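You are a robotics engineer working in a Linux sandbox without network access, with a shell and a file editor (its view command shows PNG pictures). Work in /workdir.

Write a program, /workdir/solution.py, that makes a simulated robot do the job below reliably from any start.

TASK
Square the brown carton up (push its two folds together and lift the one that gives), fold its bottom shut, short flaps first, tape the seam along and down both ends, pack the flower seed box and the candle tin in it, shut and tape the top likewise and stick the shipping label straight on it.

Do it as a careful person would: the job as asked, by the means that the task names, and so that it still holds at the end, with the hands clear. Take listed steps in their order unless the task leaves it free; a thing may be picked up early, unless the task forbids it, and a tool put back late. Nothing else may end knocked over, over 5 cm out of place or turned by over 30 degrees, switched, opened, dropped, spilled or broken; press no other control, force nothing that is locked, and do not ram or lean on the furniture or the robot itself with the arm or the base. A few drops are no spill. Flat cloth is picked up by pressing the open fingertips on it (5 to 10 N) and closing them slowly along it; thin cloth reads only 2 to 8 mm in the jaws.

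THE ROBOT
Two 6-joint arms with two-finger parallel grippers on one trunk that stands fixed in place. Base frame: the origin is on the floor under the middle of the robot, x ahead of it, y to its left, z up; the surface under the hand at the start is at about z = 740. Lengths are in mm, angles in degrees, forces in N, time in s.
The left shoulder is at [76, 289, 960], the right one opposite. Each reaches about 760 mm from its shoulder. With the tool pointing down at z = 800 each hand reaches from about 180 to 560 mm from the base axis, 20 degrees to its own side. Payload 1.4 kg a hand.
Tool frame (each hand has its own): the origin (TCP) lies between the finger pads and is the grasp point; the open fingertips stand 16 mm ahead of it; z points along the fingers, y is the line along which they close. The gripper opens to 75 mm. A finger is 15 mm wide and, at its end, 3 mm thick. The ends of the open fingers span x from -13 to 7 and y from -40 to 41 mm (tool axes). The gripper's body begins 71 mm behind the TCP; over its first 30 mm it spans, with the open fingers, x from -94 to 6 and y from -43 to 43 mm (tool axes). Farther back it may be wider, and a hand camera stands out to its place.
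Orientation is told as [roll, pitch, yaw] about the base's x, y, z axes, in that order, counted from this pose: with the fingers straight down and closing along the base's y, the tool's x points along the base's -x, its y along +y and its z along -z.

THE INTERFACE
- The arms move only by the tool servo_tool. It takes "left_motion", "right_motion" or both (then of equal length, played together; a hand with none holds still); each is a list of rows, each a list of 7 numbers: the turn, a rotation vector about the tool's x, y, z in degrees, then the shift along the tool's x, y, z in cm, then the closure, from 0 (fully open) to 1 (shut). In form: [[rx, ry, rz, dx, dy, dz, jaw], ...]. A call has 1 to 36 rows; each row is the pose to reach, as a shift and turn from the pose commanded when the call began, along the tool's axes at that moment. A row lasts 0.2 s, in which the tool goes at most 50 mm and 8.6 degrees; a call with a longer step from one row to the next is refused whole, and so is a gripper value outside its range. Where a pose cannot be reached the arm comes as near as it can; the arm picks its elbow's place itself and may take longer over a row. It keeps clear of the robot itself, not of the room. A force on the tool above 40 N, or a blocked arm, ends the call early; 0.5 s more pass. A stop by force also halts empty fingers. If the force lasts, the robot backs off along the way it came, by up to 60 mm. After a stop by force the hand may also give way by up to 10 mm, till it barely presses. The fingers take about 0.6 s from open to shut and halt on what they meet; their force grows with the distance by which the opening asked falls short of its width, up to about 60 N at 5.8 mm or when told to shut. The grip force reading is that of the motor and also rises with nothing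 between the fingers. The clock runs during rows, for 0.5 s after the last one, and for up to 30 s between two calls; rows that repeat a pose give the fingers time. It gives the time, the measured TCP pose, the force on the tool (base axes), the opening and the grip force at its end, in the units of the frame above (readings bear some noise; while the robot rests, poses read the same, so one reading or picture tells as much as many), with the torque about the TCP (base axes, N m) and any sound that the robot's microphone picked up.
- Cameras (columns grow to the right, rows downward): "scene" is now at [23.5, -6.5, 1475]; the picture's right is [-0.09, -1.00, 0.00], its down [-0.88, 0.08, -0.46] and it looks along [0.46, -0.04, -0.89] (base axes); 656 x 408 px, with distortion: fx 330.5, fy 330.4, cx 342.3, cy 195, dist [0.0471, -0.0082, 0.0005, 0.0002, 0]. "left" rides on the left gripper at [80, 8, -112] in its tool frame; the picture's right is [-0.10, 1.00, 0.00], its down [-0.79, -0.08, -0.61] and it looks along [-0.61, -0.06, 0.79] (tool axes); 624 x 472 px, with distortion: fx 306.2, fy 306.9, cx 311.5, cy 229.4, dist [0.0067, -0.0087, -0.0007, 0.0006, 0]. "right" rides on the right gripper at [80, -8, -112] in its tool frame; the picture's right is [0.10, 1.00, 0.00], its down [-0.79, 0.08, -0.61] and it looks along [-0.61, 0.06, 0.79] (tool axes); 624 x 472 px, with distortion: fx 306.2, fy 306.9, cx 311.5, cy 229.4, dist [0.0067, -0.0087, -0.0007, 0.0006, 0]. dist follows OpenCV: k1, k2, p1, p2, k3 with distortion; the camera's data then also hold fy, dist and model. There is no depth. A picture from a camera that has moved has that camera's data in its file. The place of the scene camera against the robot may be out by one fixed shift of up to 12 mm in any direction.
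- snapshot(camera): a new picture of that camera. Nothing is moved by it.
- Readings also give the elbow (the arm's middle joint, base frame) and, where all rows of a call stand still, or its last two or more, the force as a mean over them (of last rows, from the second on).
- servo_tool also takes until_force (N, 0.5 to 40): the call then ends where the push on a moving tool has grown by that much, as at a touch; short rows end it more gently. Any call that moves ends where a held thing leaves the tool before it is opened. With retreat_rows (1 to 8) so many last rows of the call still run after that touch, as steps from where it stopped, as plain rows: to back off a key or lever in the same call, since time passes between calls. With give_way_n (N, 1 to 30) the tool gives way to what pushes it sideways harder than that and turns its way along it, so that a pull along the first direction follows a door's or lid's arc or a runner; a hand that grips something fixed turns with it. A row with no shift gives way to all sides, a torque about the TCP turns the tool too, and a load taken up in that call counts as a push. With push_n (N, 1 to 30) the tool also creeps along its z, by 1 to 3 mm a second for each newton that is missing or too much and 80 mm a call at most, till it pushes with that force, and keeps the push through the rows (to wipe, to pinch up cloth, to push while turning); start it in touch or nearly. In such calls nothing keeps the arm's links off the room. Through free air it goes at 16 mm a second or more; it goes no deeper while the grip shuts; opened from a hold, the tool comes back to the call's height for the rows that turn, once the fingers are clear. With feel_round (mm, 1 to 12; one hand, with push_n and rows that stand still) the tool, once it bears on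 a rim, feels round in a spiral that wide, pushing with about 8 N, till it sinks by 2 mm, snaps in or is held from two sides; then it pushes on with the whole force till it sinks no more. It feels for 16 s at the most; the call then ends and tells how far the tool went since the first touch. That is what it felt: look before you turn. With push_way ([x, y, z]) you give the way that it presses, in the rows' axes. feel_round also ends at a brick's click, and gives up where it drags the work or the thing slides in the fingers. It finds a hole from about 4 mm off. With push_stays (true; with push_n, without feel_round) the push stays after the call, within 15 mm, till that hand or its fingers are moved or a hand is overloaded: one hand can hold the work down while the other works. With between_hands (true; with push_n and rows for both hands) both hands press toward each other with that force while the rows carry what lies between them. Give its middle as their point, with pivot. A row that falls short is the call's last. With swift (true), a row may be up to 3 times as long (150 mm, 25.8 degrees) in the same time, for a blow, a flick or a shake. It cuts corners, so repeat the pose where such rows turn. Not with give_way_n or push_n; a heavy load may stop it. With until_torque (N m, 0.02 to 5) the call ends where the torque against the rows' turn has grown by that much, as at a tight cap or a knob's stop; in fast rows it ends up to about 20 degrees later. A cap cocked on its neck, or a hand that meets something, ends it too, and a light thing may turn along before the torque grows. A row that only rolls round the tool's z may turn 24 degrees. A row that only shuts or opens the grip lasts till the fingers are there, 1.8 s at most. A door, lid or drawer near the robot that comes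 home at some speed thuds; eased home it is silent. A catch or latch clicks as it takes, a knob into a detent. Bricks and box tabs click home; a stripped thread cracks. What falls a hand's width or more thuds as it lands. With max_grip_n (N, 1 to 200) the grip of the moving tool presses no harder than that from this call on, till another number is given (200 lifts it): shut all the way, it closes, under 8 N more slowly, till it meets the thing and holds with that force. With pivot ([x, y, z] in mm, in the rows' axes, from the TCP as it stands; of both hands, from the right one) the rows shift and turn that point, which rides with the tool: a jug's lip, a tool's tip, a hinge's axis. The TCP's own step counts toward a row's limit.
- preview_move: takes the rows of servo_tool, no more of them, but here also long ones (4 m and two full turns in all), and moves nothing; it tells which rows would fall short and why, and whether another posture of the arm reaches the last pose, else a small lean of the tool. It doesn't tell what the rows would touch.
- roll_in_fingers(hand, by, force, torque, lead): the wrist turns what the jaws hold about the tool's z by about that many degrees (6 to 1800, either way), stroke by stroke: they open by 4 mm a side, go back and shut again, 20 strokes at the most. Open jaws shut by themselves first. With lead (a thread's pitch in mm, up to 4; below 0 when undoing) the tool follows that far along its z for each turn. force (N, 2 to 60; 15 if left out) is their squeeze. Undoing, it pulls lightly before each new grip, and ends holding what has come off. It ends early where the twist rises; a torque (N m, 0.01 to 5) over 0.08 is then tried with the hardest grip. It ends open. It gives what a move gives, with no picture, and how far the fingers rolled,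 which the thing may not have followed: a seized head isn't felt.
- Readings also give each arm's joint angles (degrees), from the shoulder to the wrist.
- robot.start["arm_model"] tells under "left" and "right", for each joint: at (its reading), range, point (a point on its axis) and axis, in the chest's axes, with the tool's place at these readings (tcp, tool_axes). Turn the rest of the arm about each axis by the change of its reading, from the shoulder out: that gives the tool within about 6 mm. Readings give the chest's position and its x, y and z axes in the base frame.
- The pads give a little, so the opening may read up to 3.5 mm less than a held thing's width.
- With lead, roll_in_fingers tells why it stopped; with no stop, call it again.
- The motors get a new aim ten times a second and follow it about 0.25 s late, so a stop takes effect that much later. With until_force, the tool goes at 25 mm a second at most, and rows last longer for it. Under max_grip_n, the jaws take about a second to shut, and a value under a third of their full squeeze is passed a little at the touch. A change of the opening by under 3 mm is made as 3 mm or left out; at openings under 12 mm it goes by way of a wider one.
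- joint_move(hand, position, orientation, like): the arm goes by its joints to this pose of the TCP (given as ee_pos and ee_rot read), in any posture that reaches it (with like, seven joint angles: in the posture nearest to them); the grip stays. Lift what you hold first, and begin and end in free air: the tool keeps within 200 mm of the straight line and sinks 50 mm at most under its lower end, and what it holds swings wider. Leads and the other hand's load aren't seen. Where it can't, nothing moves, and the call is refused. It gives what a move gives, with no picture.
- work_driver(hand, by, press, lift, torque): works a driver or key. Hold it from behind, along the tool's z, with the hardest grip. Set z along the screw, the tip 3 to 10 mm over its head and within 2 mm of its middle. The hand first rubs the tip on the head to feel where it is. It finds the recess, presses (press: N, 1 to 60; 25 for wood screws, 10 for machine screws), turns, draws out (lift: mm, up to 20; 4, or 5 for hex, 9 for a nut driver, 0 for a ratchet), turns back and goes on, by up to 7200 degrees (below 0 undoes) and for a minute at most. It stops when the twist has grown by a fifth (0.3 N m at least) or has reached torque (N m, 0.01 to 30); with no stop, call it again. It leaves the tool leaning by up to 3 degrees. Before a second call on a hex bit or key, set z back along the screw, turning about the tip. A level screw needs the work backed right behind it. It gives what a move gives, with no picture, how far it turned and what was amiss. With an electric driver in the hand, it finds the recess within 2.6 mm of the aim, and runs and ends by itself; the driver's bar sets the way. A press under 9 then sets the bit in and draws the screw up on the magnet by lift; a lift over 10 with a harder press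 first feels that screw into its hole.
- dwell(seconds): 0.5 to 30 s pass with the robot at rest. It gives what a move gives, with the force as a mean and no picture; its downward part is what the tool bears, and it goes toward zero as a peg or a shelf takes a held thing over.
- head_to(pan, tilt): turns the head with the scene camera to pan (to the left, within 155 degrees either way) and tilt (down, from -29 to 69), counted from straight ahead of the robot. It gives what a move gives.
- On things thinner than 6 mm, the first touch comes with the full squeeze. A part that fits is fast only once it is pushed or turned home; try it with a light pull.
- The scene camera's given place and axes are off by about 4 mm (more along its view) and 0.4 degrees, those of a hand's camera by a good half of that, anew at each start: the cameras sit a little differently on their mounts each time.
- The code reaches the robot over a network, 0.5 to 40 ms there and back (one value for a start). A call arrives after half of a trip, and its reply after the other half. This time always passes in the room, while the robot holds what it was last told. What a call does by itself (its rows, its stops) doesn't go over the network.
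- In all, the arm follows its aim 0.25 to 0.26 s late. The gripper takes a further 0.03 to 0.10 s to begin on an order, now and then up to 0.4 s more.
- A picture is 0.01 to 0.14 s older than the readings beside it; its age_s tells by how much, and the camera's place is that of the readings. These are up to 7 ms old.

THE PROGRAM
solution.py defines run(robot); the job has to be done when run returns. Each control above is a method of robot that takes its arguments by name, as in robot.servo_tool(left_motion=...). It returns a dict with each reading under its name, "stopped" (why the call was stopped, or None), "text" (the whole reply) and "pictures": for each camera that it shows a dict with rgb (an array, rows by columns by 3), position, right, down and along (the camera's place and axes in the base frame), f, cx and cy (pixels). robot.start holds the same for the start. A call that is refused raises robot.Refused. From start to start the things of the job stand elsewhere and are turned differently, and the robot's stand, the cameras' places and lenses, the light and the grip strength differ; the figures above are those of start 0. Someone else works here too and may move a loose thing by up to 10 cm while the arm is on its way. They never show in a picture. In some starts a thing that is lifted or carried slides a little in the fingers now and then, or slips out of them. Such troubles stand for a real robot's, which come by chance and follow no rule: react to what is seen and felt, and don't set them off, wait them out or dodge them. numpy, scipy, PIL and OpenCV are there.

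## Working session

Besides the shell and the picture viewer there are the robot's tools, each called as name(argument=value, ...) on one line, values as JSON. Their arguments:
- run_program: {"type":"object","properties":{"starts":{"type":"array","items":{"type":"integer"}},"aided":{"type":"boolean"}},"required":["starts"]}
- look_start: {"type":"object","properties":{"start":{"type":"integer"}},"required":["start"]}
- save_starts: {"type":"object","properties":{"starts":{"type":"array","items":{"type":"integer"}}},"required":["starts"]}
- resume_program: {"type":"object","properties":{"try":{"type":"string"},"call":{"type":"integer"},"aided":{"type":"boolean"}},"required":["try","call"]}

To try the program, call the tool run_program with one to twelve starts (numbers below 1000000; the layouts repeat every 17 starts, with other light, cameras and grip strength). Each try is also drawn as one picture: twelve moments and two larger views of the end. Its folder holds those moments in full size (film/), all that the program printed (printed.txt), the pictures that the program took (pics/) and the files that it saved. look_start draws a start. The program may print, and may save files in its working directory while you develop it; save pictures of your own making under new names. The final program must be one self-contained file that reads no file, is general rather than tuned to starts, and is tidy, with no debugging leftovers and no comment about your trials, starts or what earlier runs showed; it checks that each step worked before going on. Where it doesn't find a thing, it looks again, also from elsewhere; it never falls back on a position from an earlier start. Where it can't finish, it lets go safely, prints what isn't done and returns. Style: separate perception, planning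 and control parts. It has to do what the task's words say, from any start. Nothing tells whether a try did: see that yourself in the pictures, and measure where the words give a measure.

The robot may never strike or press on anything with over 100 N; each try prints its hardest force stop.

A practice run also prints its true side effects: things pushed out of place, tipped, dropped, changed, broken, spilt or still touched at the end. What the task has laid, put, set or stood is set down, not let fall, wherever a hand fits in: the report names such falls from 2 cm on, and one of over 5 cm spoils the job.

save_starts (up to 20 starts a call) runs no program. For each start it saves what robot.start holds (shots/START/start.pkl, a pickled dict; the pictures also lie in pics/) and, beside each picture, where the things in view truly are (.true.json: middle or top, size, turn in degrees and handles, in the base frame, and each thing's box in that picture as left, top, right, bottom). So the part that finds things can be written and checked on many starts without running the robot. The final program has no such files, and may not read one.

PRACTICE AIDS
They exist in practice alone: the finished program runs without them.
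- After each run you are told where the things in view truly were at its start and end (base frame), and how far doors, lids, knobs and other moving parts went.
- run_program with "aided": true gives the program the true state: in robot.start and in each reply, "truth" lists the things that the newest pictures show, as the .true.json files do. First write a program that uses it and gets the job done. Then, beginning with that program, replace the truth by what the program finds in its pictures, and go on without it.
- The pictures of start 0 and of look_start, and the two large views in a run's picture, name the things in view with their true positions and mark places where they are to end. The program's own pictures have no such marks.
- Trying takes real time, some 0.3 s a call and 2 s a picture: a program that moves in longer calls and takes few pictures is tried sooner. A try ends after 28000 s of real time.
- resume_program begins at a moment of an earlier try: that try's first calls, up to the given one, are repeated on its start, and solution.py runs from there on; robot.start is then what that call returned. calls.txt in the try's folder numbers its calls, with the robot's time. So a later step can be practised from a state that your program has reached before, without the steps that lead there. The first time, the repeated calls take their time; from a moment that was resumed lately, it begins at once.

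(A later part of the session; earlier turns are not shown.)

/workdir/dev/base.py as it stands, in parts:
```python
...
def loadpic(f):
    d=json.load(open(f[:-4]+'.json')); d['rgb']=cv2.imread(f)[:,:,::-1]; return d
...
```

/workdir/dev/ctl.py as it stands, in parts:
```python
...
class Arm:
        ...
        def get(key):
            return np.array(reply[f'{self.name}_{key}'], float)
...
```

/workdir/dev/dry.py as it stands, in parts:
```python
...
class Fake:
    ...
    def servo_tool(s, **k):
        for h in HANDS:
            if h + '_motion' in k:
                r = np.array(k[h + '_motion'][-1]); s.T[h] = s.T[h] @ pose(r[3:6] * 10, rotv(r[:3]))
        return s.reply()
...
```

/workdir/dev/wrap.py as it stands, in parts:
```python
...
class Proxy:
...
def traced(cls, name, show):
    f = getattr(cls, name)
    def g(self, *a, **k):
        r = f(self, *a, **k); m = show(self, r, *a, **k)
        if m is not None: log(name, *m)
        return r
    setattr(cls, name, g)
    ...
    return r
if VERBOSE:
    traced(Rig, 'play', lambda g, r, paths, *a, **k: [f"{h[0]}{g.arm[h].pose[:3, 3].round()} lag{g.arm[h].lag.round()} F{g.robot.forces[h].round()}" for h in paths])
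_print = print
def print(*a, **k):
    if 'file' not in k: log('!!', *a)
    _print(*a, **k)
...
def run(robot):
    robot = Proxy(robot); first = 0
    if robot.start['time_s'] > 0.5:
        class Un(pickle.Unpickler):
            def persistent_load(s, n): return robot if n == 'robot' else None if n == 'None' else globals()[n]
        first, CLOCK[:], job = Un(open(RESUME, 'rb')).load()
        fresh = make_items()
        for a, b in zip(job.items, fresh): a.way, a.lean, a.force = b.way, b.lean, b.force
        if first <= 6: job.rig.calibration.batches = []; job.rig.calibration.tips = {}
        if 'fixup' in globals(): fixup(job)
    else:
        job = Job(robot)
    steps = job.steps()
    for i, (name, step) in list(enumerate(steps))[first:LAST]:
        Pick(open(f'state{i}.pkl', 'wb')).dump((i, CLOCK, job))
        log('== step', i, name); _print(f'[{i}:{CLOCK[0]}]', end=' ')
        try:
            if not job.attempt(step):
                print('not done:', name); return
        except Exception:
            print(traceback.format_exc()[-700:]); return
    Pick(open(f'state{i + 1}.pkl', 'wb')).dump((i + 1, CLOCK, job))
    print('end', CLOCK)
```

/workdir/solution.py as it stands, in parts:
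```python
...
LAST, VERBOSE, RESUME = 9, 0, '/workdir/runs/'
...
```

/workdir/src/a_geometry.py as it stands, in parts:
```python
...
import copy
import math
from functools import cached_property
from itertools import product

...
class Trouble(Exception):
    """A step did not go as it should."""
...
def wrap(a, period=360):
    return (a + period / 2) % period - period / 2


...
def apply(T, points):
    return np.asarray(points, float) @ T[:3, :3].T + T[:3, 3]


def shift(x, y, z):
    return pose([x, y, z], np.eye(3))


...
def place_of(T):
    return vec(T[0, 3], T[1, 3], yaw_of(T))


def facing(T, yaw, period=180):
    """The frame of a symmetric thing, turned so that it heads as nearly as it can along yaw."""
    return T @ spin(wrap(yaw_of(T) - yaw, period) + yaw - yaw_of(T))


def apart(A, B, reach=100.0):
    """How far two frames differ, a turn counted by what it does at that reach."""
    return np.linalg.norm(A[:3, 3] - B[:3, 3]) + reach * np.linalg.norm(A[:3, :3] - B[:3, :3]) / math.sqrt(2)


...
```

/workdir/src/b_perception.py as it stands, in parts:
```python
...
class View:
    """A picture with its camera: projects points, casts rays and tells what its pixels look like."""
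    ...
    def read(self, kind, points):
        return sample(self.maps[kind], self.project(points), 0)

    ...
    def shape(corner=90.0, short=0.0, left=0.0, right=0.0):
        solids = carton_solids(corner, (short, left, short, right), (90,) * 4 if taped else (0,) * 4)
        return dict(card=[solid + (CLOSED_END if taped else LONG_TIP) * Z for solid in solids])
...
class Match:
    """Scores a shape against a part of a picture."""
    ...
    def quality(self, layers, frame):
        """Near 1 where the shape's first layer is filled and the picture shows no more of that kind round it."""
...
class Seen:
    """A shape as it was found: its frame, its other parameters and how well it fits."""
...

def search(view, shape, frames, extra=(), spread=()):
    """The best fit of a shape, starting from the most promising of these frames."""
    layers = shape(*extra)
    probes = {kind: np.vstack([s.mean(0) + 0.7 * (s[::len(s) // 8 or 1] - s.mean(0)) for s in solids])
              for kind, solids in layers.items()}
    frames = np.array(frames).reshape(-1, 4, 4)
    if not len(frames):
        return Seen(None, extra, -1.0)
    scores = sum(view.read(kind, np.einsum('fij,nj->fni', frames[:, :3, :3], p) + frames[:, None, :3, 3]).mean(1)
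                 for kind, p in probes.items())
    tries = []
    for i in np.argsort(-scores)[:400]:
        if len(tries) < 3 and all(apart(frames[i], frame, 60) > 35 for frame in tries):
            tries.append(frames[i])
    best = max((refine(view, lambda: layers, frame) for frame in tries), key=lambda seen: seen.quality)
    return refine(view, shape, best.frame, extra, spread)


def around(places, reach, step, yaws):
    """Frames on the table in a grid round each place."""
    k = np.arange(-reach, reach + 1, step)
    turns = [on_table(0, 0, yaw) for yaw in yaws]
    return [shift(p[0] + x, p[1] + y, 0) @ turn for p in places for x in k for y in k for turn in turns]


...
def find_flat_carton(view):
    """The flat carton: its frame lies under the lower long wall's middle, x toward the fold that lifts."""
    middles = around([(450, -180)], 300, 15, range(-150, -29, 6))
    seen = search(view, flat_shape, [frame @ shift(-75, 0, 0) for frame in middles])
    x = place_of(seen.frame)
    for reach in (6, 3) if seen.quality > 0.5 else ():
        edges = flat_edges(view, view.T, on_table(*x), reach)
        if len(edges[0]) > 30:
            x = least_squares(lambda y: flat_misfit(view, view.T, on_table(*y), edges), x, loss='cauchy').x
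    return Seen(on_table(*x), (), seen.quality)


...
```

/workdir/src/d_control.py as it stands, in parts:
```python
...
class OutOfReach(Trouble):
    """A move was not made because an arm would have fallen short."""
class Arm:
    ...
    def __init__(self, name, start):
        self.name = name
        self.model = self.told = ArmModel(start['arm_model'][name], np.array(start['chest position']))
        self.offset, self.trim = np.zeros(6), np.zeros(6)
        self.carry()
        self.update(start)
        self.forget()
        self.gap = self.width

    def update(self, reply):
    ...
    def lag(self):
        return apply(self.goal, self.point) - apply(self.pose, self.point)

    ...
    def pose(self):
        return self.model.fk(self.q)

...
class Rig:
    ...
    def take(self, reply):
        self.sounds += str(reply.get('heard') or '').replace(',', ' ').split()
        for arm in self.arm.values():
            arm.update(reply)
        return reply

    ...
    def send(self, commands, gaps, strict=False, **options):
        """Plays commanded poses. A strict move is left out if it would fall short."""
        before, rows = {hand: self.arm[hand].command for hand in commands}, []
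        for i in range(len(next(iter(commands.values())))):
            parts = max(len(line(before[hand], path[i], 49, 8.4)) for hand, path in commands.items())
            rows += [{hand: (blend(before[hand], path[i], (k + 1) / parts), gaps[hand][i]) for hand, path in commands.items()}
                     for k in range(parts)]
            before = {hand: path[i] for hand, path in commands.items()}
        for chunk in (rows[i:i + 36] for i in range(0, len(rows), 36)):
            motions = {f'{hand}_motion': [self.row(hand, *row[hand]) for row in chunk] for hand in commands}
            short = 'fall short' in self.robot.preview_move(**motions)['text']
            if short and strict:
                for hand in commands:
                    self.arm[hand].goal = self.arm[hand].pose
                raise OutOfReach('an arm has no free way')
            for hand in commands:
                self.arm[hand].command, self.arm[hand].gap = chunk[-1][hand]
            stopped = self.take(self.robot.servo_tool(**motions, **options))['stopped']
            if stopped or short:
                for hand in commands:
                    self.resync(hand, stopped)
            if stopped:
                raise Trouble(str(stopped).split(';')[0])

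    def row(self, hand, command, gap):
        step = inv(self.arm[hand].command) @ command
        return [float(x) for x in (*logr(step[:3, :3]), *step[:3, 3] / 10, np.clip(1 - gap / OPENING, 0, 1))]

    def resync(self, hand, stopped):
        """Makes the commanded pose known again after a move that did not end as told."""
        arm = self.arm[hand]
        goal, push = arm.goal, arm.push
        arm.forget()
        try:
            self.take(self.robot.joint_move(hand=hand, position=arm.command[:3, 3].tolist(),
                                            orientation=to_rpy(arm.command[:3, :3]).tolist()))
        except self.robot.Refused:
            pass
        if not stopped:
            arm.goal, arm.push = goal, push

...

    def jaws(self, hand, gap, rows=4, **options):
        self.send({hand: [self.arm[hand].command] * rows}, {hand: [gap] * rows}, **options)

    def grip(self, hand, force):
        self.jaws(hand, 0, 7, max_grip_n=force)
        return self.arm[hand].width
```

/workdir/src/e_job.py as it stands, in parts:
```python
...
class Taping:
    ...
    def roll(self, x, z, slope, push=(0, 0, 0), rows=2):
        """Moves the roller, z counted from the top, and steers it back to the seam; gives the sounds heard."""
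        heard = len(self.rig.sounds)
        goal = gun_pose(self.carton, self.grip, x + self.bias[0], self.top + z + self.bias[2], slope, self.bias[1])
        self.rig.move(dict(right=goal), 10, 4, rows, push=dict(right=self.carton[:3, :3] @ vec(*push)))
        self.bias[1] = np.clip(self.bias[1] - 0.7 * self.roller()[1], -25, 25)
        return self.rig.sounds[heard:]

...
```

```bash
cd /workdir && cat runs/061_start15/log.txt | cut -c1-230; wc -l runs/061_start15/calls.txt; tail -3 runs/061_start15/calls.txt | cut -c1-200
```

```text
0 0s == step 0 look over the table
6 8s    pic c[369, -47, 742] y-66 t0
6 8s find carton [372.2 -46.5 -66.2] [] q0.82
6 8s == step 1 calibrate
6 8s find carton [372.2 -46.5 -66.2] [] q0.82
51 67s    pic c[369, -47, 742] y-66 t0
51 67s find carton [372.2 -46.4 -66.1] [] q0.81
51 67s add [375.4 -42.5 -65.8] 0.27 L [-1.6  0.4  0.9 -0.5 -1.7 -2.6] [1.1 3.4 1.2] 0.1 R [-1.9  0.3  0.1 -0.9 -3.5  1. ] [1.  2.6 5.4] 0.7
51 67s == step 2 plan the places
51 67s find carton [375.3 -42.5 -65.8] [] q0.84
51 67s find shipping label [543.9 195.8 -10.5] [] q0.86 true [ 537.  191. -100.]
51 67s find flower seed box [380.2 284.  159.9] [] q0.75 true [374. 279. -20.]
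51 67s find candle tin [455.6 164.9   5.1] [] q0.70 true [ 447.  159. -176.]
51 67s plan_places [[405, -130, -90], [400, -125, -90], [430, -110, 0], [385, -70, -90], [420, -130, 6]]
51 67s == step 3 set the flower seed box aside
51 67s find flower seed box [380.2 284.  159.9] [] q0.75 true [374. 279. -20.]
51 67s best_grip left flower seed box 15.2
51 67s == step 4 set the candle tin aside
51 67s find candle tin [455.6 164.9   5.1] [] q0.70 true [ 447.  159. -176.]
51 67s best_grip left candle tin 8.5
51 67s == step 5 bring the carton within reach
51 67s find carton [375.3 -42.5 -65.8] [] q0.84
64 87s    pic w=2 c[369, -47, 742] y-66 t0
64 87s   refit q0.79 d2
77 101s    pic w=2 c[414, -133, 742] y-90 t0
77 101s find carton [ 420.8 -129.3  -90.2] [] q0.83
77 101s == step 6 calibrate at the work place
77 101s find carton [ 420.8 -129.3  -90.2] [] q0.83
122 163s    pic w=2 c[414, -133, 742] y-90 t0
122 163s find carton [ 421.9 -280.6   91.5] [] q0.83
122 163s !! trouble: the carton has been moved
123 163s    pic w=2 c[414, -133, 742] y-90 t0
123 163s find carton [ 422.2 -280.5   91.5] [] q0.83
170 227s    pic w=2 c[414, -133, 742] y-90 t0
170 227s find carton [ 422.  -280.5   91.5] [] q0.83
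170 227s add [ 418.7 -277.8   91.7] 1.13 L [-1.5  1.6 -0.8  0.9 -1.6 -2.7] [1.  3.1 0. ] -1.9 R [-0.9  0.6 -0.2 -0.7 -3.6  1.9] [0.8 2.7 4.9] 0.2
170 227s == step 7 square the carton up
170 227s find carton [ 417.  -123.9  -90.2] [] q0.83
170 227s observe flat
183 247s    pic w=2 c[414, -133, 742] y-90 t0
183 247s   refit q0.82 d2
193 255s STOP stopped in row 4 (right hand): the held thing left the tool; the commanded pose is now the measured one
195 256s !! trouble: stopped in row 4 (right hand): the held thing left the tool
208 269s    pic w=2 c[412, -144, 742] y-90 t0
208 269s find carton [ 415.1 -135.   -90.7] [] q0.84
208 269s observe flat
221 281s    pic w=2 c[412, -144, 742] y-90 t0
221 281s   refit q0.82 d2
261 333s    pic w=2 c[413, -92, 742] y-92 t0
261 333s find carton [416.1 -82.6 -92.5] [] q0.83
261 333s observe flat
261 333s find carton [416.1 -82.6 -92.5] [] q0.83
274 346s    pic w=2 c[413, -92, 742] y-92 t0
274 346s   refit q0.81 d4
287 359s    pic w=2 c[411, -143, 742] y-89 t0
287 359s find carton [ 413.9 -133.6  -89. ] [] q0.83
287 359s observe flat
300 371s    pic w=2 c[411, -143, 742] y-89 t0
300 371s   refit q0.82 d2
340 424s    pic c[408, -24, 742] y-87 t0
340 424s find carton [410.7 -14.8 -87.8] [] q0.83
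340 424s observe flat
340 424s find carton [410.7 -14.8 -87.8] [] q0.83
353 436s    pic w=2 c[408, -24, 742] y-87 t0
353 436s   refit q0.82 d4
366 450s    pic w=2 c[413, -141, 742] y-89 t0
366 450s find carton [ 415.6 -131.6  -89.1] [] q0.84
366 450s observe flat
379 462s    pic w=2 c[413, -141, 742] y-89 t0
379 462s   refit q0.82 d2
419 515s    pic w=93 c[417, -172, 742] y-90 t0
419 515s find carton [ 422.3 -163.8    0.1] [93.] q0.69
419 515s observe lying
419 515s == step 8 stand it bottom up
419 515s find carton [ 422.5 -164.2    0.3] [93.] q0.69
419 515s observe lying
426 526s    pic w=93 c[417, -172, 742] y-90 t0
426 526s   refit q0.67 d3
430 532s grip right 3.3
439 548s    pic w=92 c[355, -128, 866] y-88 t90
439 548s find carton [ 436.7 -115.7  -88.1] [91.  2.  4. -2.] q0.62
439 548s observe inverted
439 548s !! end [439, 547.9]
439 runs/061_start15/calls.txt
437 541.3 s preview_move
438 547.9 s servo_tool
439 547.9 s snapshot
```

View /workdir/runs/061_start15/film.png

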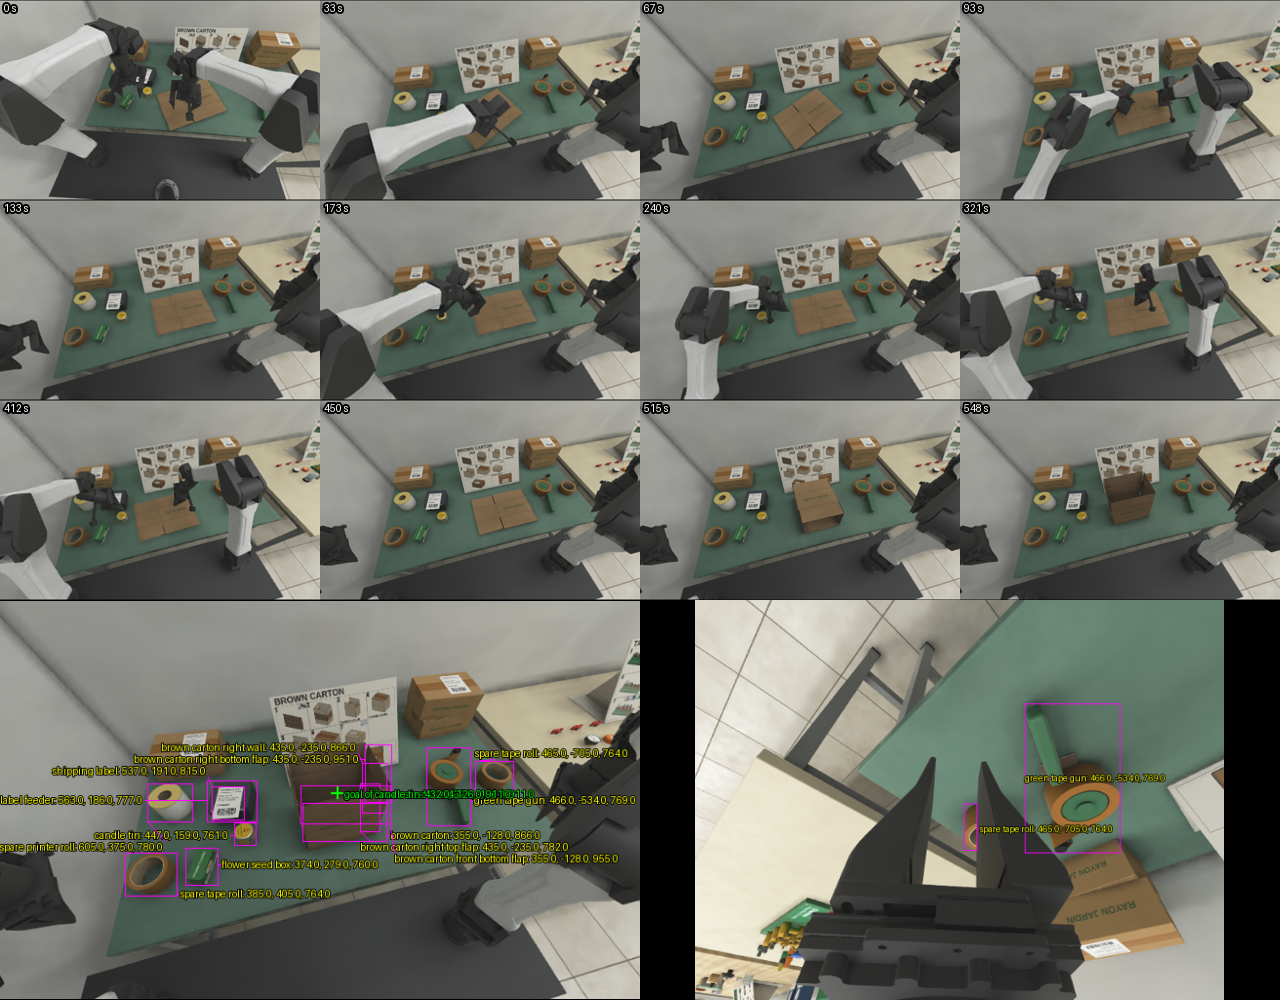

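```bash
cd /workdir && ls runs/061_start15/pics | grep png | tr '\n' ' ' | cut -c1-900; sed -n '/def loadpic/,/^def /p' dev/base.py | head -12; cat > tmp/d1.py <<'E'
exec(open('dev/off.py').read())
f=[x for x in sorted(glob.glob('runs/061_start15/pics/*scene.png'))][5]
print(f)
v=View(loadpic(f[:-4]) if False else dict(json.load(open(f[:-4]+'.json')),rgb=cv2.imread(f)[...,::-1]),'scene')
_r=refine
def refine(view,shape,frame,*a,**k):
    r=_r(view,shape,frame,*a,**k); print(place_of(frame),'->',place_of(r.frame),round(r.quality,3)); return r
print(place_of(find_flat_carton(v).frame))
E
python3 tmp/d1.py
```

```text
000_left.png 000_right.png 000_scene.png 007_scene.png 012_left.png 017_left.png 021_left.png 026_left.png 031_left.png 039_right.png 044_right.png 048_right.png 053_right.png 058_right.png 061_scene.png 076_scene.png 091_scene.png 096_left.png 100_left.png 105_left.png 109_left.png 114_left.png 121_right.png 126_right.png 130_right.png 135_right.png 139_right.png 143_scene.png 144_scene.png 148_left.png 153_left.png 157_left.png 161_left.png 167_left.png 175_right.png 179_right.png 183_right.png 188_right.png 192_right.png 196_scene.png 210_scene.png 236_scene.png 249_scene.png 291_scene.png 304_scene.png 317_scene.png 330_scene.png 372_scene.png 385_scene.png 398_scene.png 411_scene.png 452_scene.png 459_scene.png 472_scene.png 
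def loadpic(f):
    d=json.load(open(f[:-4]+'.json')); d['rgb']=cv2.imread(f)[:,:,::-1]; return d
def sheet(ims,cols,out,sc=1):
runs/061_start15/pics/143_scene.png
[ 569.1 -134.3 -126. ] -> [ 419.1 -136.3  -89.5] 0.775
[ 629.4 -391.6  -78. ] -> [ 440.2 -274.5 -179.2] 0.814
[ 412.8 -105.4  -96. ] -> [ 418.4 -136.3  -89.5] 0.788
[ 440.2 -274.5 -179.2] -> [ 418.4 -139.2  -89.4] 0.799
[ 418.4 -134.7  -90.5]
```

```bash
cd /workdir && python3 - <<'E'
import re
p='src/b_perception.py'; s=open(p).read()
old=s[s.index('def search(view'):s.index('def around(')]
new='''def probes(solids):
    """Points spread through convex solids."""
    points = []
    for solid in solids:
        outer = solid[::len(solid) // 8]
        between = (outer + np.roll(outer, 3, 0)) / 2
        points += [solid.mean(0) + share * (p - solid.mean(0)) for p, share in ((outer, 0.85), (outer, 0.45), (between, 0.8))]
    return np.vstack(points)


def search(view, shape, frames, extra=(), spread=()):
    """The best fit of a shape, starting from the most promising of these frames."""
    layers = shape(*extra)
    frames = np.array(frames).reshape(-1, 4, 4)
    if not len(frames):
        return Seen(None, extra, -1.0)
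    scores = sum(view.read(kind, probes(solids) @ frames[:, :3, :3].transpose(0, 2, 1) + frames[:, None, :3, 3]).mean(1)
                 for kind, solids in layers.items())
    tries = []
    for i in np.argsort(-scores)[:400]:
        if len(tries) < 3 and all(apart(frames[i], frame, 60) > 35 for frame in tries):
            tries.append(frames[i])
    fits = [refine(view, lambda: layers, frame).frame for frame in tries]
    best = max(fits, key=lambda frame: Match(view, lambda: layers, frame, 40).quality(layers, frame))
    return refine(view, shape, best, extra, spread)


'''
s=s.replace(old,new)
s=s.replace("""    x = place_of(seen.frame)
    for reach in (6, 3)""","""    x = place_of(facing(seen.frame @ shift(75, 0, 0), -90) @ shift(-75, 0, 0))
    for reach in (6, 3)""")
open(p,'w').write(s)
E
python3 tmp/d1.py; cat > tmp/sm2.py <<'E'
exec(open('dev/off.py').read())
for st in (0,1,3,5,6,9,10,14,15):
    log,rep,truth=pickle.load(open(f'runs/007_start{st}/log.pkl','rb'))
    v=View(rep['pictures']['scene'],'scene'); t=time.time()
    o=[]
    for n,f in (('brown carton',find_flat_carton),('flower seed box',find_box),('candle tin',find_tin),('green tape gun',find_gun),('shipping label',find_feeder)):
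        s=f(v); tr=truth.get(n)
        o.append(f"{(place_of(s.frame)[:2]-tr['centre'][:2]).round().astype(int) if tr else ''} {s.quality:.2f}")
    print(st,*o,f'{time.time()-t:.1f}s')
E
python3 tmp/sm2.py
```

```text
runs/061_start15/pics/143_scene.png
[ 420. -120.  -90.] -> [ 418.4 -136.4  -89.4] 0.792
[ 412.2 -150.4  -84. ] -> [ 418.4 -136.4  -89.3] 0.797
[ 442.8 -150.4  -96. ] -> [ 418.3 -136.4  -89.4] 0.783
[ 418.4 -136.4  -89.3] -> [ 418.6 -136.4  -89.4] 0.792
[ 418.4 -134.6  -90.5]
0 [15 -6] 0.83 [13 -2] 0.62 [14 -2] 0.75 [ 13 -11] 0.60 [17 -2] 0.83 1.3s
1 [ 0 -1] 0.78 [1 1] 0.75 [3 2] 0.70 [ 0 -5] 0.59 [2 2] 0.85 1.2s
3 [-1 -8] 0.83 [-1 -2] 0.75 [ 2 -3] 0.71 [ -2 -15] 0.66 [ 6 -4] 0.78 1.2s
5 [ 0 11] 0.83 [ 1 14] 0.71 [ 4 14] 0.74 [-2  8] 0.67 [ 3 12] 0.87 1.2s
6 [17 -2] 0.79 [14 -1] 0.72 [15 -2] 0.75 [17 -6] 0.63 [15  0] 0.86 1.2s
9 [6 1] 0.81 [5 4] 0.74 [4 4] 0.74 [ 5 -3] 0.62 [5 3] 0.85 1.2s
10 [-10  -1] 0.81 [-9  1] 0.70 [-9  0] 0.72 [-13  -3] 0.64 [-9 -1] 0.85 1.2s
14 [-1 -9] 0.77 [ 1 -2] 0.77 [ 0 -4] 0.72 [ -1 -13] 0.62 [ 3 -3] 0.88 1.1s
15 [3 1] 0.81 [5 6] 0.73 [8 5] 0.66 [  6 -10] 0.61 [9 5] 0.84 1.1s
```

```bash
cd /workdir && python3 - <<'E'
p='src/d_control.py'; s=open(p).read()
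old=s[s.index("        for chunk in (rows[i:i + 36]"):s.index("    def row(self")]
new='''        for first in range(0, len(rows), 36):
            chunk = rows[first:first + 36]
            motions = {f'{hand}_motion': [self.row(hand, *row[hand]) for row in chunk] for hand in commands}
            short = 'fall short' in self.robot.preview_move(**motions)['text']
            if short and strict:
                for hand in commands:
                    self.arm[hand].goal = self.arm[hand].pose
                raise OutOfReach('an arm has no free way')
            for hand in commands:
                self.arm[hand].command, self.arm[hand].gap = chunk[-1][hand]
            stopped = str(self.take(self.robot.servo_tool(**motions, **options))['stopped'] or '')
            let_go = re.search(r'row (\\d+) \\((\\w+) hand\\): the held thing left', stopped)
            harmless = not stopped or let_go and not self.arm[let_go[2]].gripping
            if stopped or short:
                for hand in commands:
                    self.resync(hand, harmless)
            if not harmless:
                raise Trouble(stopped.split(';')[0])
            if stopped:
                rest = rows[first + int(let_go[1]) - 1:]
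                return self.send(*[{hand: [row[hand][i] for row in rest] for hand in commands} for i in (0, 1)], **options)

'''
s=s.replace(old,new)
s=s.replace("def resync(self, hand, stopped):","def resync(self, hand, keep_goal):").replace("""        if not stopped:
            arm.goal, arm.push = goal, push""","""        if keep_goal:
            arm.goal, arm.push = goal, push""")
s=s.replace("        self.gap = self.width\n","        self.gap, self.gripping = self.width, False\n")
s=s.replace("""    def jaws(self, hand, gap, rows=4, **options):
""","""    def jaws(self, hand, gap, rows=4, **options):
        self.arm[hand].gripping = False
""")
s=s.replace("""        self.jaws(hand, 0, 7, max_grip_n=force)
""","""        self.jaws(hand, 0, 7, max_grip_n=force)
        self.arm[hand].gripping = True
""")
open(p,'w').write(s)
p='src/a_geometry.py'; s=open(p).read()
s=s.replace("import math\n","import math\nimport re\n"); open(p,'w').write(s)
p='dev/wrap.py'; s=open(p).read()
s=s.replace("""if VERBOSE:
    traced(Rig, 'play', lambda g, r, paths, *a, **k: [f"{h[0]}{g.arm[h].pose[:3, 3].round()} lag{g.arm[h].lag.round()} F{g.robot.forces[h].round()}" for h in paths])""",
"""STEP = [0]
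def ints(v): return ','.join(str(int(round(x))) for x in v)
traced(Rig, 'play', lambda g, r, paths, *a, **k: [f"{h[0].upper()} {ints(apply(g.arm[h].pose, g.arm[h].point))} lag {ints(g.arm[h].lag)} F {ints(g.robot.forces[h])} |" for h in paths] if STEP[0] in VERBOSE else None)""")
s=s.replace("log('== step', i, name);","STEP[0] = i; log('== step', i, name);")
open(p,'w').write(s)
E
cat > dev/mk.sh <<'E'
#!/bin/bash
# mk.sh last verbose_steps(comma list) [resume pkl] [extra.py] | mk.sh final
cd /workdir
if [ "$1" = final ]; then cat src/[a-e]_*.py > solution.py; else
(cat src/[a-e]_*.py; echo "LAST, VERBOSE, RESUME = $1, [$2], '/workdir/runs/$3'"; cat dev/wrap.py $4) > solution.py; fi
python3 -m py_compile solution.py; python3 -m pyflakes solution.py 2>/dev/null | head
E
cat > dev/lg.sh <<'E'
#!/bin/bash
# lg.sh run [from step] [to step]: compact log
awk -v a="${2:-0}" -v b="${3:-99}" '/== step/{s=$5} s>=a && s<=b' /workdir/runs/$1*/log.txt | sed -E 's/ +/ /g; s/\[ /[/g; s/\. / /g; s/\.\]/]/g' | awk '{k=$0; sub(/^[0-9]+ [0-9]+s /,"",k); if(k!=p) print; p=k}' | cut -c1-200
E
chmod +x dev/lg.sh; dev/mk.sh 11 7
```

```text
(no output)
```

run_program(starts=[15], aided=true)

```text
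start 15: the program ran to its end; ended at 599 s after 485 calls; force stops 0; side effects: none; picture: runs/062_start15/film.png
truly, at the start (base frame, mm): brown carton middle [369.0, -47.0, 742.0], turned -66.0 degrees; flower seed box middle [374.0, 279.0, 760.0], turned -20.0 degrees; brown carton inside top [329.0, -65.0, 818.0], turned -66.0 degrees; candle tin middle [447.0, 159.0, 761.0], turned -176.0 degrees; shipping label middle [537.0, 191.0, 815.0], turned -100.0 degrees; brown carton left bottom flap middle [277.0, -50.0, 748.0], turned to 0.0 degrees (shut 90.0, open 0.0); brown carton front bottom flap middle [288.0, -84.0, 742.0], turned to 0.0 degrees (shut 90.0, open 0.0); brown carton left wall middle [355.0, -15.0, 748.0], turned to 2.0 degrees (shut 90.0, open 0.0); brown carton left top flap middle [432.0, 20.0, 748.0], turned to 0.0 degrees (shut 90.0, open 0.0); brown carton back bottom flap middle [350.0, -220.0, 751.0], turned to 0.0 degrees (shut 90.0, open 0.0); brown carton front top flap middle [450.0, -10.0, 742.0], turned to 0.0 degrees (shut 90.0, open 0.0); brown carton back wall middle [431.0, -183.0, 751.0], turned to 178.0 degrees (shut 90.0, open 0.0); brown carton back top flap middle [512.0, -147.0, 751.0], turned to 0.0 degrees (shut 90.0, open 0.0); spare tape roll middle [385.0, 405.0, 764.0], turned -90.0 degrees; label feeder middle [563.0, 186.0, 777.0], turned -100.0 degrees; spare printer roll middle [605.0, 375.0, 780.0], turned -90.0 degrees
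truly, at the end (base frame, mm): brown carton middle [411.0, -133.0, 742.0], turned -88.0 degrees; brown carton inside top [366.0, -134.0, 818.0], turned -88.0 degrees; candle tin middle [447.0, 159.0, 761.0], turned -176.0 degrees; shipping label middle [537.0, 191.0, 815.0], turned -100.0 degrees; brown carton left wall middle [410.0, -97.0, 748.0], turned to 2.0 degrees (shut 90.0, open 0.0); brown carton back wall middle [415.0, -282.0, 751.0], turned to 178.0 degrees (shut 90.0, open 0.0); brown carton left bottom flap middle [325.0, -100.0, 748.0], turned to 0.0 degrees (shut 90.0, open 0.0); brown carton back bottom flap middle [326.0, -285.0, 751.0], turned to -0.0 degrees (shut 90.0, open 0.0); brown carton front bottom flap middle [322.0, -135.0, 742.0], turned to 0.0 degrees (shut 90.0, open 0.0); brown carton left top flap middle [495.0, -95.0, 748.0], turned to 0.2 degrees (shut 90.0, open 0.0); green tape gun middle [404.0, -450.0, 769.0], turned -9.0 degrees; brown carton back top flap middle [504.0, -280.0, 751.0], turned to 0.0 degrees (shut 90.0, open 0.0); brown carton front top flap middle [500.0, -130.0, 742.0], turned to 0.0 degrees (shut 90.0, open 0.0); label feeder middle [563.0, 186.0, 777.0], turned -100.0 degrees; leaflet middle [709.0, -204.0, 873.0], turned -88.0 degrees; spare tape roll middle [465.0, -705.0, 764.0], turned -90.0 degrees
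truly, parts that move: brown carton left bottom flap turns from 90 (shut) to 0 (open) degrees: 0 at the start, 0 to 0.1 on the way, 0 at the end; brown carton front bottom flap turns from 90 (shut) to 0 (open) degrees: 0 at the start, 0 to 0 on the way, 0 at the end; brown carton left wall turns from 90 (shut) to 0 (open) degrees: 2 at the start, 2 to 2 on the way, 2 at the end; brown carton left top flap turns from 90 (shut) to 0 (open) degrees: 0 at the start, 0 to 0.2 on the way, 0.2 at the end; brown carton back bottom flap turns from 90 (shut) to 0 (open) degrees: 0 at the start, 0 to 0.5 on the way, -0 at the end; brown carton front top flap turns from 90 (shut) to 0 (open) degrees: 0 at the start, 0 to 0 on the way, 0 at the end; brown carton back wall turns from 90 (shut) to 0 (open) degrees: 178 at the start, 178 to 178 on the way, 178 at the end; brown carton back top flap turns from 90 (shut) to 0 (open) degrees: 0 at the start, 0 to 0 on the way, 0 at the end
[0:0] [1:6] [2:53] [3:53] [4:53] [5:53] [6:79] [7:125] trouble: the carton has been moved
not done: square the carton up
```

```bash
cd /workdir && dev/lg.sh 062 5 | head -48; dev/lg.sh 062 7 | tail -n +42 | grep -E 'pic|!!|refit' | head -30
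```

```text
53 69s == step 5 bring the carton within reach
53 69s find carton [375.4 -42.6 -65.9] [] q0.84
66 89s pic w=2 c[369, -47, 742] y-66 t0
66 89s refit q0.80 d3
79 103s pic w=2 c[413, -134, 742] y-87 t0
79 103s find carton [419.2 -130.3 -87.5] [] q0.84
79 103s == step 6 calibrate at the work place
79 103s find carton [419.2 -130.3 -87.5] [] q0.84
125 171s pic w=2 c[413, -134, 742] y-87 t0
125 171s find carton [419.5 -130.4 -87.6] [] q0.84
125 171s add [416.7 -130.5 -87.5] 0.72 L [-1.4 0.8 0.4 -0.2 -1.7 -2.5] [0.8 3.4 0.1] -0.8 R [-1.7 0.7 -0.3 -0.6 -3.6 1 ] [1.2 2.9 4.9] 0.5
125 171s == step 7 square the carton up
125 171s find carton [417.3 -130.2 -87.6] [] q0.84
125 171s observe flat
127 184s play L 416,-2,804 lag -3,0,-3 F -1,0,1 |
129 187s play R 432,-412,805 lag -1,3,-2 F -2,0,0 |
131 188s play L 416,-10,754 lag -3,1,-3 F -1,1,1 | R 430,-403,759 lag 0,1,-6 F -1,0,3 |
133 189s play L 415,-9,751 lag -1,1,0 F 0,1,2 | R 431,-402,758 lag -1,-1,-5 F -3,2,2 |
135 190s play R 431,-400,754 lag -1,-3,-2 F -1,2,4 |
137 191s play R 431,-401,754 lag -2,-1,-2 F 0,1,4 |
138 191s pic w=2 c[413, -134, 742] y-87 t0
138 191s refit q0.82 d2
140 193s play L 412,-8,740 lag 1,0,1 F -1,1,2 | R 434,-401,750 lag -4,-1,-10 F -3,2,8 |
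142 194s play L 415,-17,744 lag -1,0,-2 F 0,9,6 | R 437,-392,753 lag -8,-3,-13 F 0,-6,8 |
144 196s play L 415,-19,744 lag -1,2,-2 F 0,13,2 | R 436,-388,758 lag -7,-7,-7 F 2,-14,3 |
146 197s play L 414,-50,754 lag 0,33,-12 F -1,1,1 | R 411,-338,780 lag 18,-51,-9 F 1,0,-1 |
148 198s play L 413,-33,741 lag 1,16,0 F 0,0,1 | R 420,-352,806 lag 9,-27,-3 F -1,0,2 |
150 200s play L 414,-28,740 lag 0,12,2 F 0,-1,2 | R 424,-339,846 lag 4,-12,1 F 0,0,0 |
152 202s play L 414,-26,739 lag 0,10,2 F 0,-2,3 | R 427,-294,874 lag -1,-2,6 F 1,-1,0 |
154 204s play L 414,-25,739 lag 0,9,2 F 0,-2,2 | R 426,-248,881 lag -3,2,6 F 2,0,0 |
156 205s play R 422,-244,866 lag 1,10,19 F 2,-1,-1 |
158 206s play L 416,-22,741 lag -2,5,2 F 0,-1,0 |
160 208s play L 410,21,741 lag 3,-1,3 F 0,-2,-1 |
162 210s play L 406,132,890 lag 2,-2,1 F 0,0,0 |
164 212s play R 421,-206,860 lag 0,9,20 F 1,0,0 |
166 213s play R 419,-172,848 lag 1,9,16 F 1,-1,0 |
168 214s play R 418,-148,829 lag 1,9,17 F -2,-1,0 |
171 235s play R 426,-252,878 lag -3,6,9 F -1,2,1 |
173 238s play R 430,-336,935 lag -3,5,6 F -2,2,-1 |
175 241s play R 200,-526,974 lag 1,5,2 F 0,-1,0 |
177 244s play L 229,400,976 lag 2,0,0 F 1,0,2 |
178 244s pic w=2 c[410, -169, 742] y-87 t0
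178 244s find carton [414.3 -164.3 -87.4] [] q0.84
178 244s observe flat
180 249s play L 411,-36,801 lag -1,0,0 F -3,1,0 |
182 252s play R 429,-449,797 lag -1,6,6 F -2,1,0 |
184 254s play L 410,-42,749 lag 0,0,1 F -2,2,1 | R 429,-435,763 lag -2,-1,-11 F -4,2,7 |
186 254s play R 430,-436,762 lag -2,-1,-9 F -2,0,10 |
231 309s pic w=2 c[409, -194, 742] y-87 t0
242 321s pic w=2 c[405, -192, 742] y-85 t0
242 321s refit q0.82 d7
255 334s pic w=2 c[405, -137, 742] y-87 t0
268 346s pic w=2 c[405, -137, 742] y-87 t0
268 346s refit q0.82 d2
308 399s pic w=2 c[405, -158, 742] y-87 t0
321 411s pic w=2 c[401, -153, 742] y-86 t0
321 411s refit q0.78 d7
361 464s pic w=2 c[357, -71, 742] y-73 t0
374 476s pic w=2 c[353, -72, 742] y-69 t0
374 476s refit q0.80 d13
387 490s pic w=2 c[404, -134, 742] y-84 t0
400 502s pic w=2 c[401, -127, 742] y-82 t0
400 502s refit q0.78 d11
440 554s pic c[372, -3, 742] y-82 t0
453 567s pic w=2 c[361, 1, 742] y-76 t0
453 567s refit q0.82 d21
453 567s !! trouble: the carton has been moved
466 580s pic c[361, 1, 742] y-76 t0
477 591s pic w=2 c[361, 1, 742] y-76 t0
477 591s refit q0.81 d4
485 599s !! not done: square the carton up
```

```bash
cd /workdir; sed -n '/^def square/,/^def [a-r]/p' dev/lib1.py | head -50; grep -n "square\|stop" dev/exp14.py | head -20; grep -v "^$" runs/024*/printed.txt | sed -n 1,16p | cut -c1-220
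```

```text
def square(g, C):
    U = C[:3, 0]
    def L(u, z, t=45): s, c = sc(t); return tip(C, (u, 0, z), (s, 0, -c), (0, -1, 0))
    def R(u, z, t=45): s, c = sc(t); return tip(C, (u, 0, z), rz(-15) @ (-s, 0, -c), rz(-5) @ (0, -1, 0))
    def arc(a, r=150, out=4, t=45): s, c = sc(a); return R(110 + r * c + out * s, 3.5 + r * s - out * c, t)
    g.move(left=[L(-125, 60), L(-120, 10)], right=[R(275, 60), R(272, 12)], gaps=dict(left=0, right=7)); g.settle(*HANDS)
    g.move(left=L(-120, 1), right=R(272, -1), step=3, push=dict(left=-1 * Z, right=-1 * Z))
    g.move(left=L(-113, 1), right=R(264, -1), rows=6, push=dict(left=6 * U - 2 * Z, right=-6 * U - 2 * Z))
    g.move(left=L(-113, 1), right=R(264, 10), rows=4, push=dict(left=15 * U - 3 * Z, right=-15 * U))
    for a, H in ((12, 12), (25, 6), (45, 3)):
        g.move(left=L(-113, 1), right=arc(a, 150, 5), step=10, push=dict(left=H * U - 4 * Z, right=-H * U))
    g.move(left=L(-113, 1), right=[arc(70, 146, 5), arc(90, 143, 6)], step=12, push=dict(left=-4 * Z, right=0 * U)); tips(g, '90', C)
    g.move(right=arc(95, 141, 6), rows=3, push=dict(right=-4 * Z)); tips(g, '95', C)
    g.move(left=L(-113, 2), push=dict(left=0 * Z)); g.move(left=L(-150, 3), step=8); g.move(left=L(-260, 150))
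    for a in (110, 125, 137):
        g.move(right=arc(a, 143, 5, 45 - (a - 90) * 0.3), step=8, push=dict(right=-4 * Z if a < 120 else -3 * Z)); tips(g, str(a), C, ['right'])
    g.robot.dwell(seconds=15)
    g.move(right=[arc(a, 143, 5, 35) for a in (130, 115, 100, 90)], step=10, push=dict(right=-1 * Z))
    g.move(right=[arc(80, 170, 5, 35), R(200, 200)], step=10, push=dict(right=0 * Z)); tips(g, 'free', C, [])

def stand_up(g, K, hinge, pivot, to, p0=25, p1=85):
    """K: frame on the table under the middle of the lying carton; hinge, pivot: (x, z) in it. to: frame under the middle when standing."""
    R0_ = aim(X, -Y)
    def at(F, s, depth=52, lift=0):
        B = F @ pose((pivot, 0, 0), ry(90 * s))
        H = apply(B, (hinge[0] - pivot, 0, hinge[1]))
        R = F[:3, :3] @ ry(p0 + (p1 - p0) * s)
        return pose(H - depth * R @ X + lift * Z, R @ R0_)
    def flat(depth, lift=0): return K @ pose((hinge[0] - depth, 0, hinge[1] + lift), ry(p0) @ R0_)
    g.play(dict(right=joints(g, 'right', flat(100, 80))), gaps=dict(right=45))
    g.move(right=flat(100, 6)); g.settle('right'); snap(g, 'right')
    g.move(right=[flat(55, 6), at(K, 0)], step=15); snap(g, 'right')
    g.jaws(right=0, rows=7, options=dict(max_grip_n=15)); tips(g, 'pinched', K, ['right']); print(g.right.width, g.right.grip); snap(g, 'right')
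    end = to @ shift(-pivot - hinge[1] / 2, 0, 0)
    for s0 in (0, 0.25, 0.5, 0.75):
        g.play(dict(right=[at(blend(K, end, s), s) for s in np.linspace(s0, s0 + 0.25, 6)[1:]])); tips(g, 'roll', K, ['right'])
def standing(g):
    """Frame on the table under the middle, x along the seam."""
    r, c, a = truth(g)
    K = flat_pose(*c['centre'][:2], c['yaw'])
    inside = [t for t in r if t['name'] == 'brown carton inside'] or None
    w = [t['centre'] for t in r if t['name'].endswith('back wall')]
    K = K @ shift(0, 76.5, 0) if not w else flat_pose(*((np.array(w[0]) + c['centre'])[:2] / 2), c['yaw'])
    return K
def fold_at(K, h, half, top, a, x=-8, off=4):
10:def square(g, C):
33:    square(g, flat_pose(*c['centre'][:2], c['yaw']))
on l [-55.   0.  10.] F[-3. -0.  9.] r [198.  -8.   8.] F[-1.  0.  6.]  [] Lw=2 carton [369, -47, 742] y-66 t0;
there l [-65.  -6.  10.] F[-4. -2.  9.] r [193.   4.   9.] F[-1.  1.  1.]  [] Lw=2 carton [400, -116, 742] y-82 t0;
off l [-51.   0.  60.] F[-0. -1. -1.] r [198.   1.  61.] F[ 0.  1. -1.]  [] Lw=2 carton [405, -120, 742] y-84 t0;
90 l [-115.    2.    0.] F[-2. -0.  7.] r [120.   1. 147.] F[ 2.  1. -0.]  [] Lw=89 carton [413, -121, 743] y-91 t1;
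95 l [-115.    2.    0.] F[-2.  0.  5.] r [107.   3. 146.] F[2. 1. 5.]  [] Lw=95 carton [413, -121, 743] y-91 t1;
110 r [ 68.   7. 139.] F[0. 2. 3.]  [] Lw=110 carton [412, -121, 742] y-90 t0;
125 r [ 34.   5. 124.] F[-1.  0.  2.]  [] Lw=123 carton [407, -120, 742] y-92 t0;
142 r [  3.  -0. 104.] F[ 3. -2.  8.]  [] Lw=135 carton [408, -114, 742] y-92 t0;
free  [] Lw=80 carton [408, -116, 742] y-92 t0;
later  [] Lw=80 carton [408, -116, 742] y-92 t0;
```

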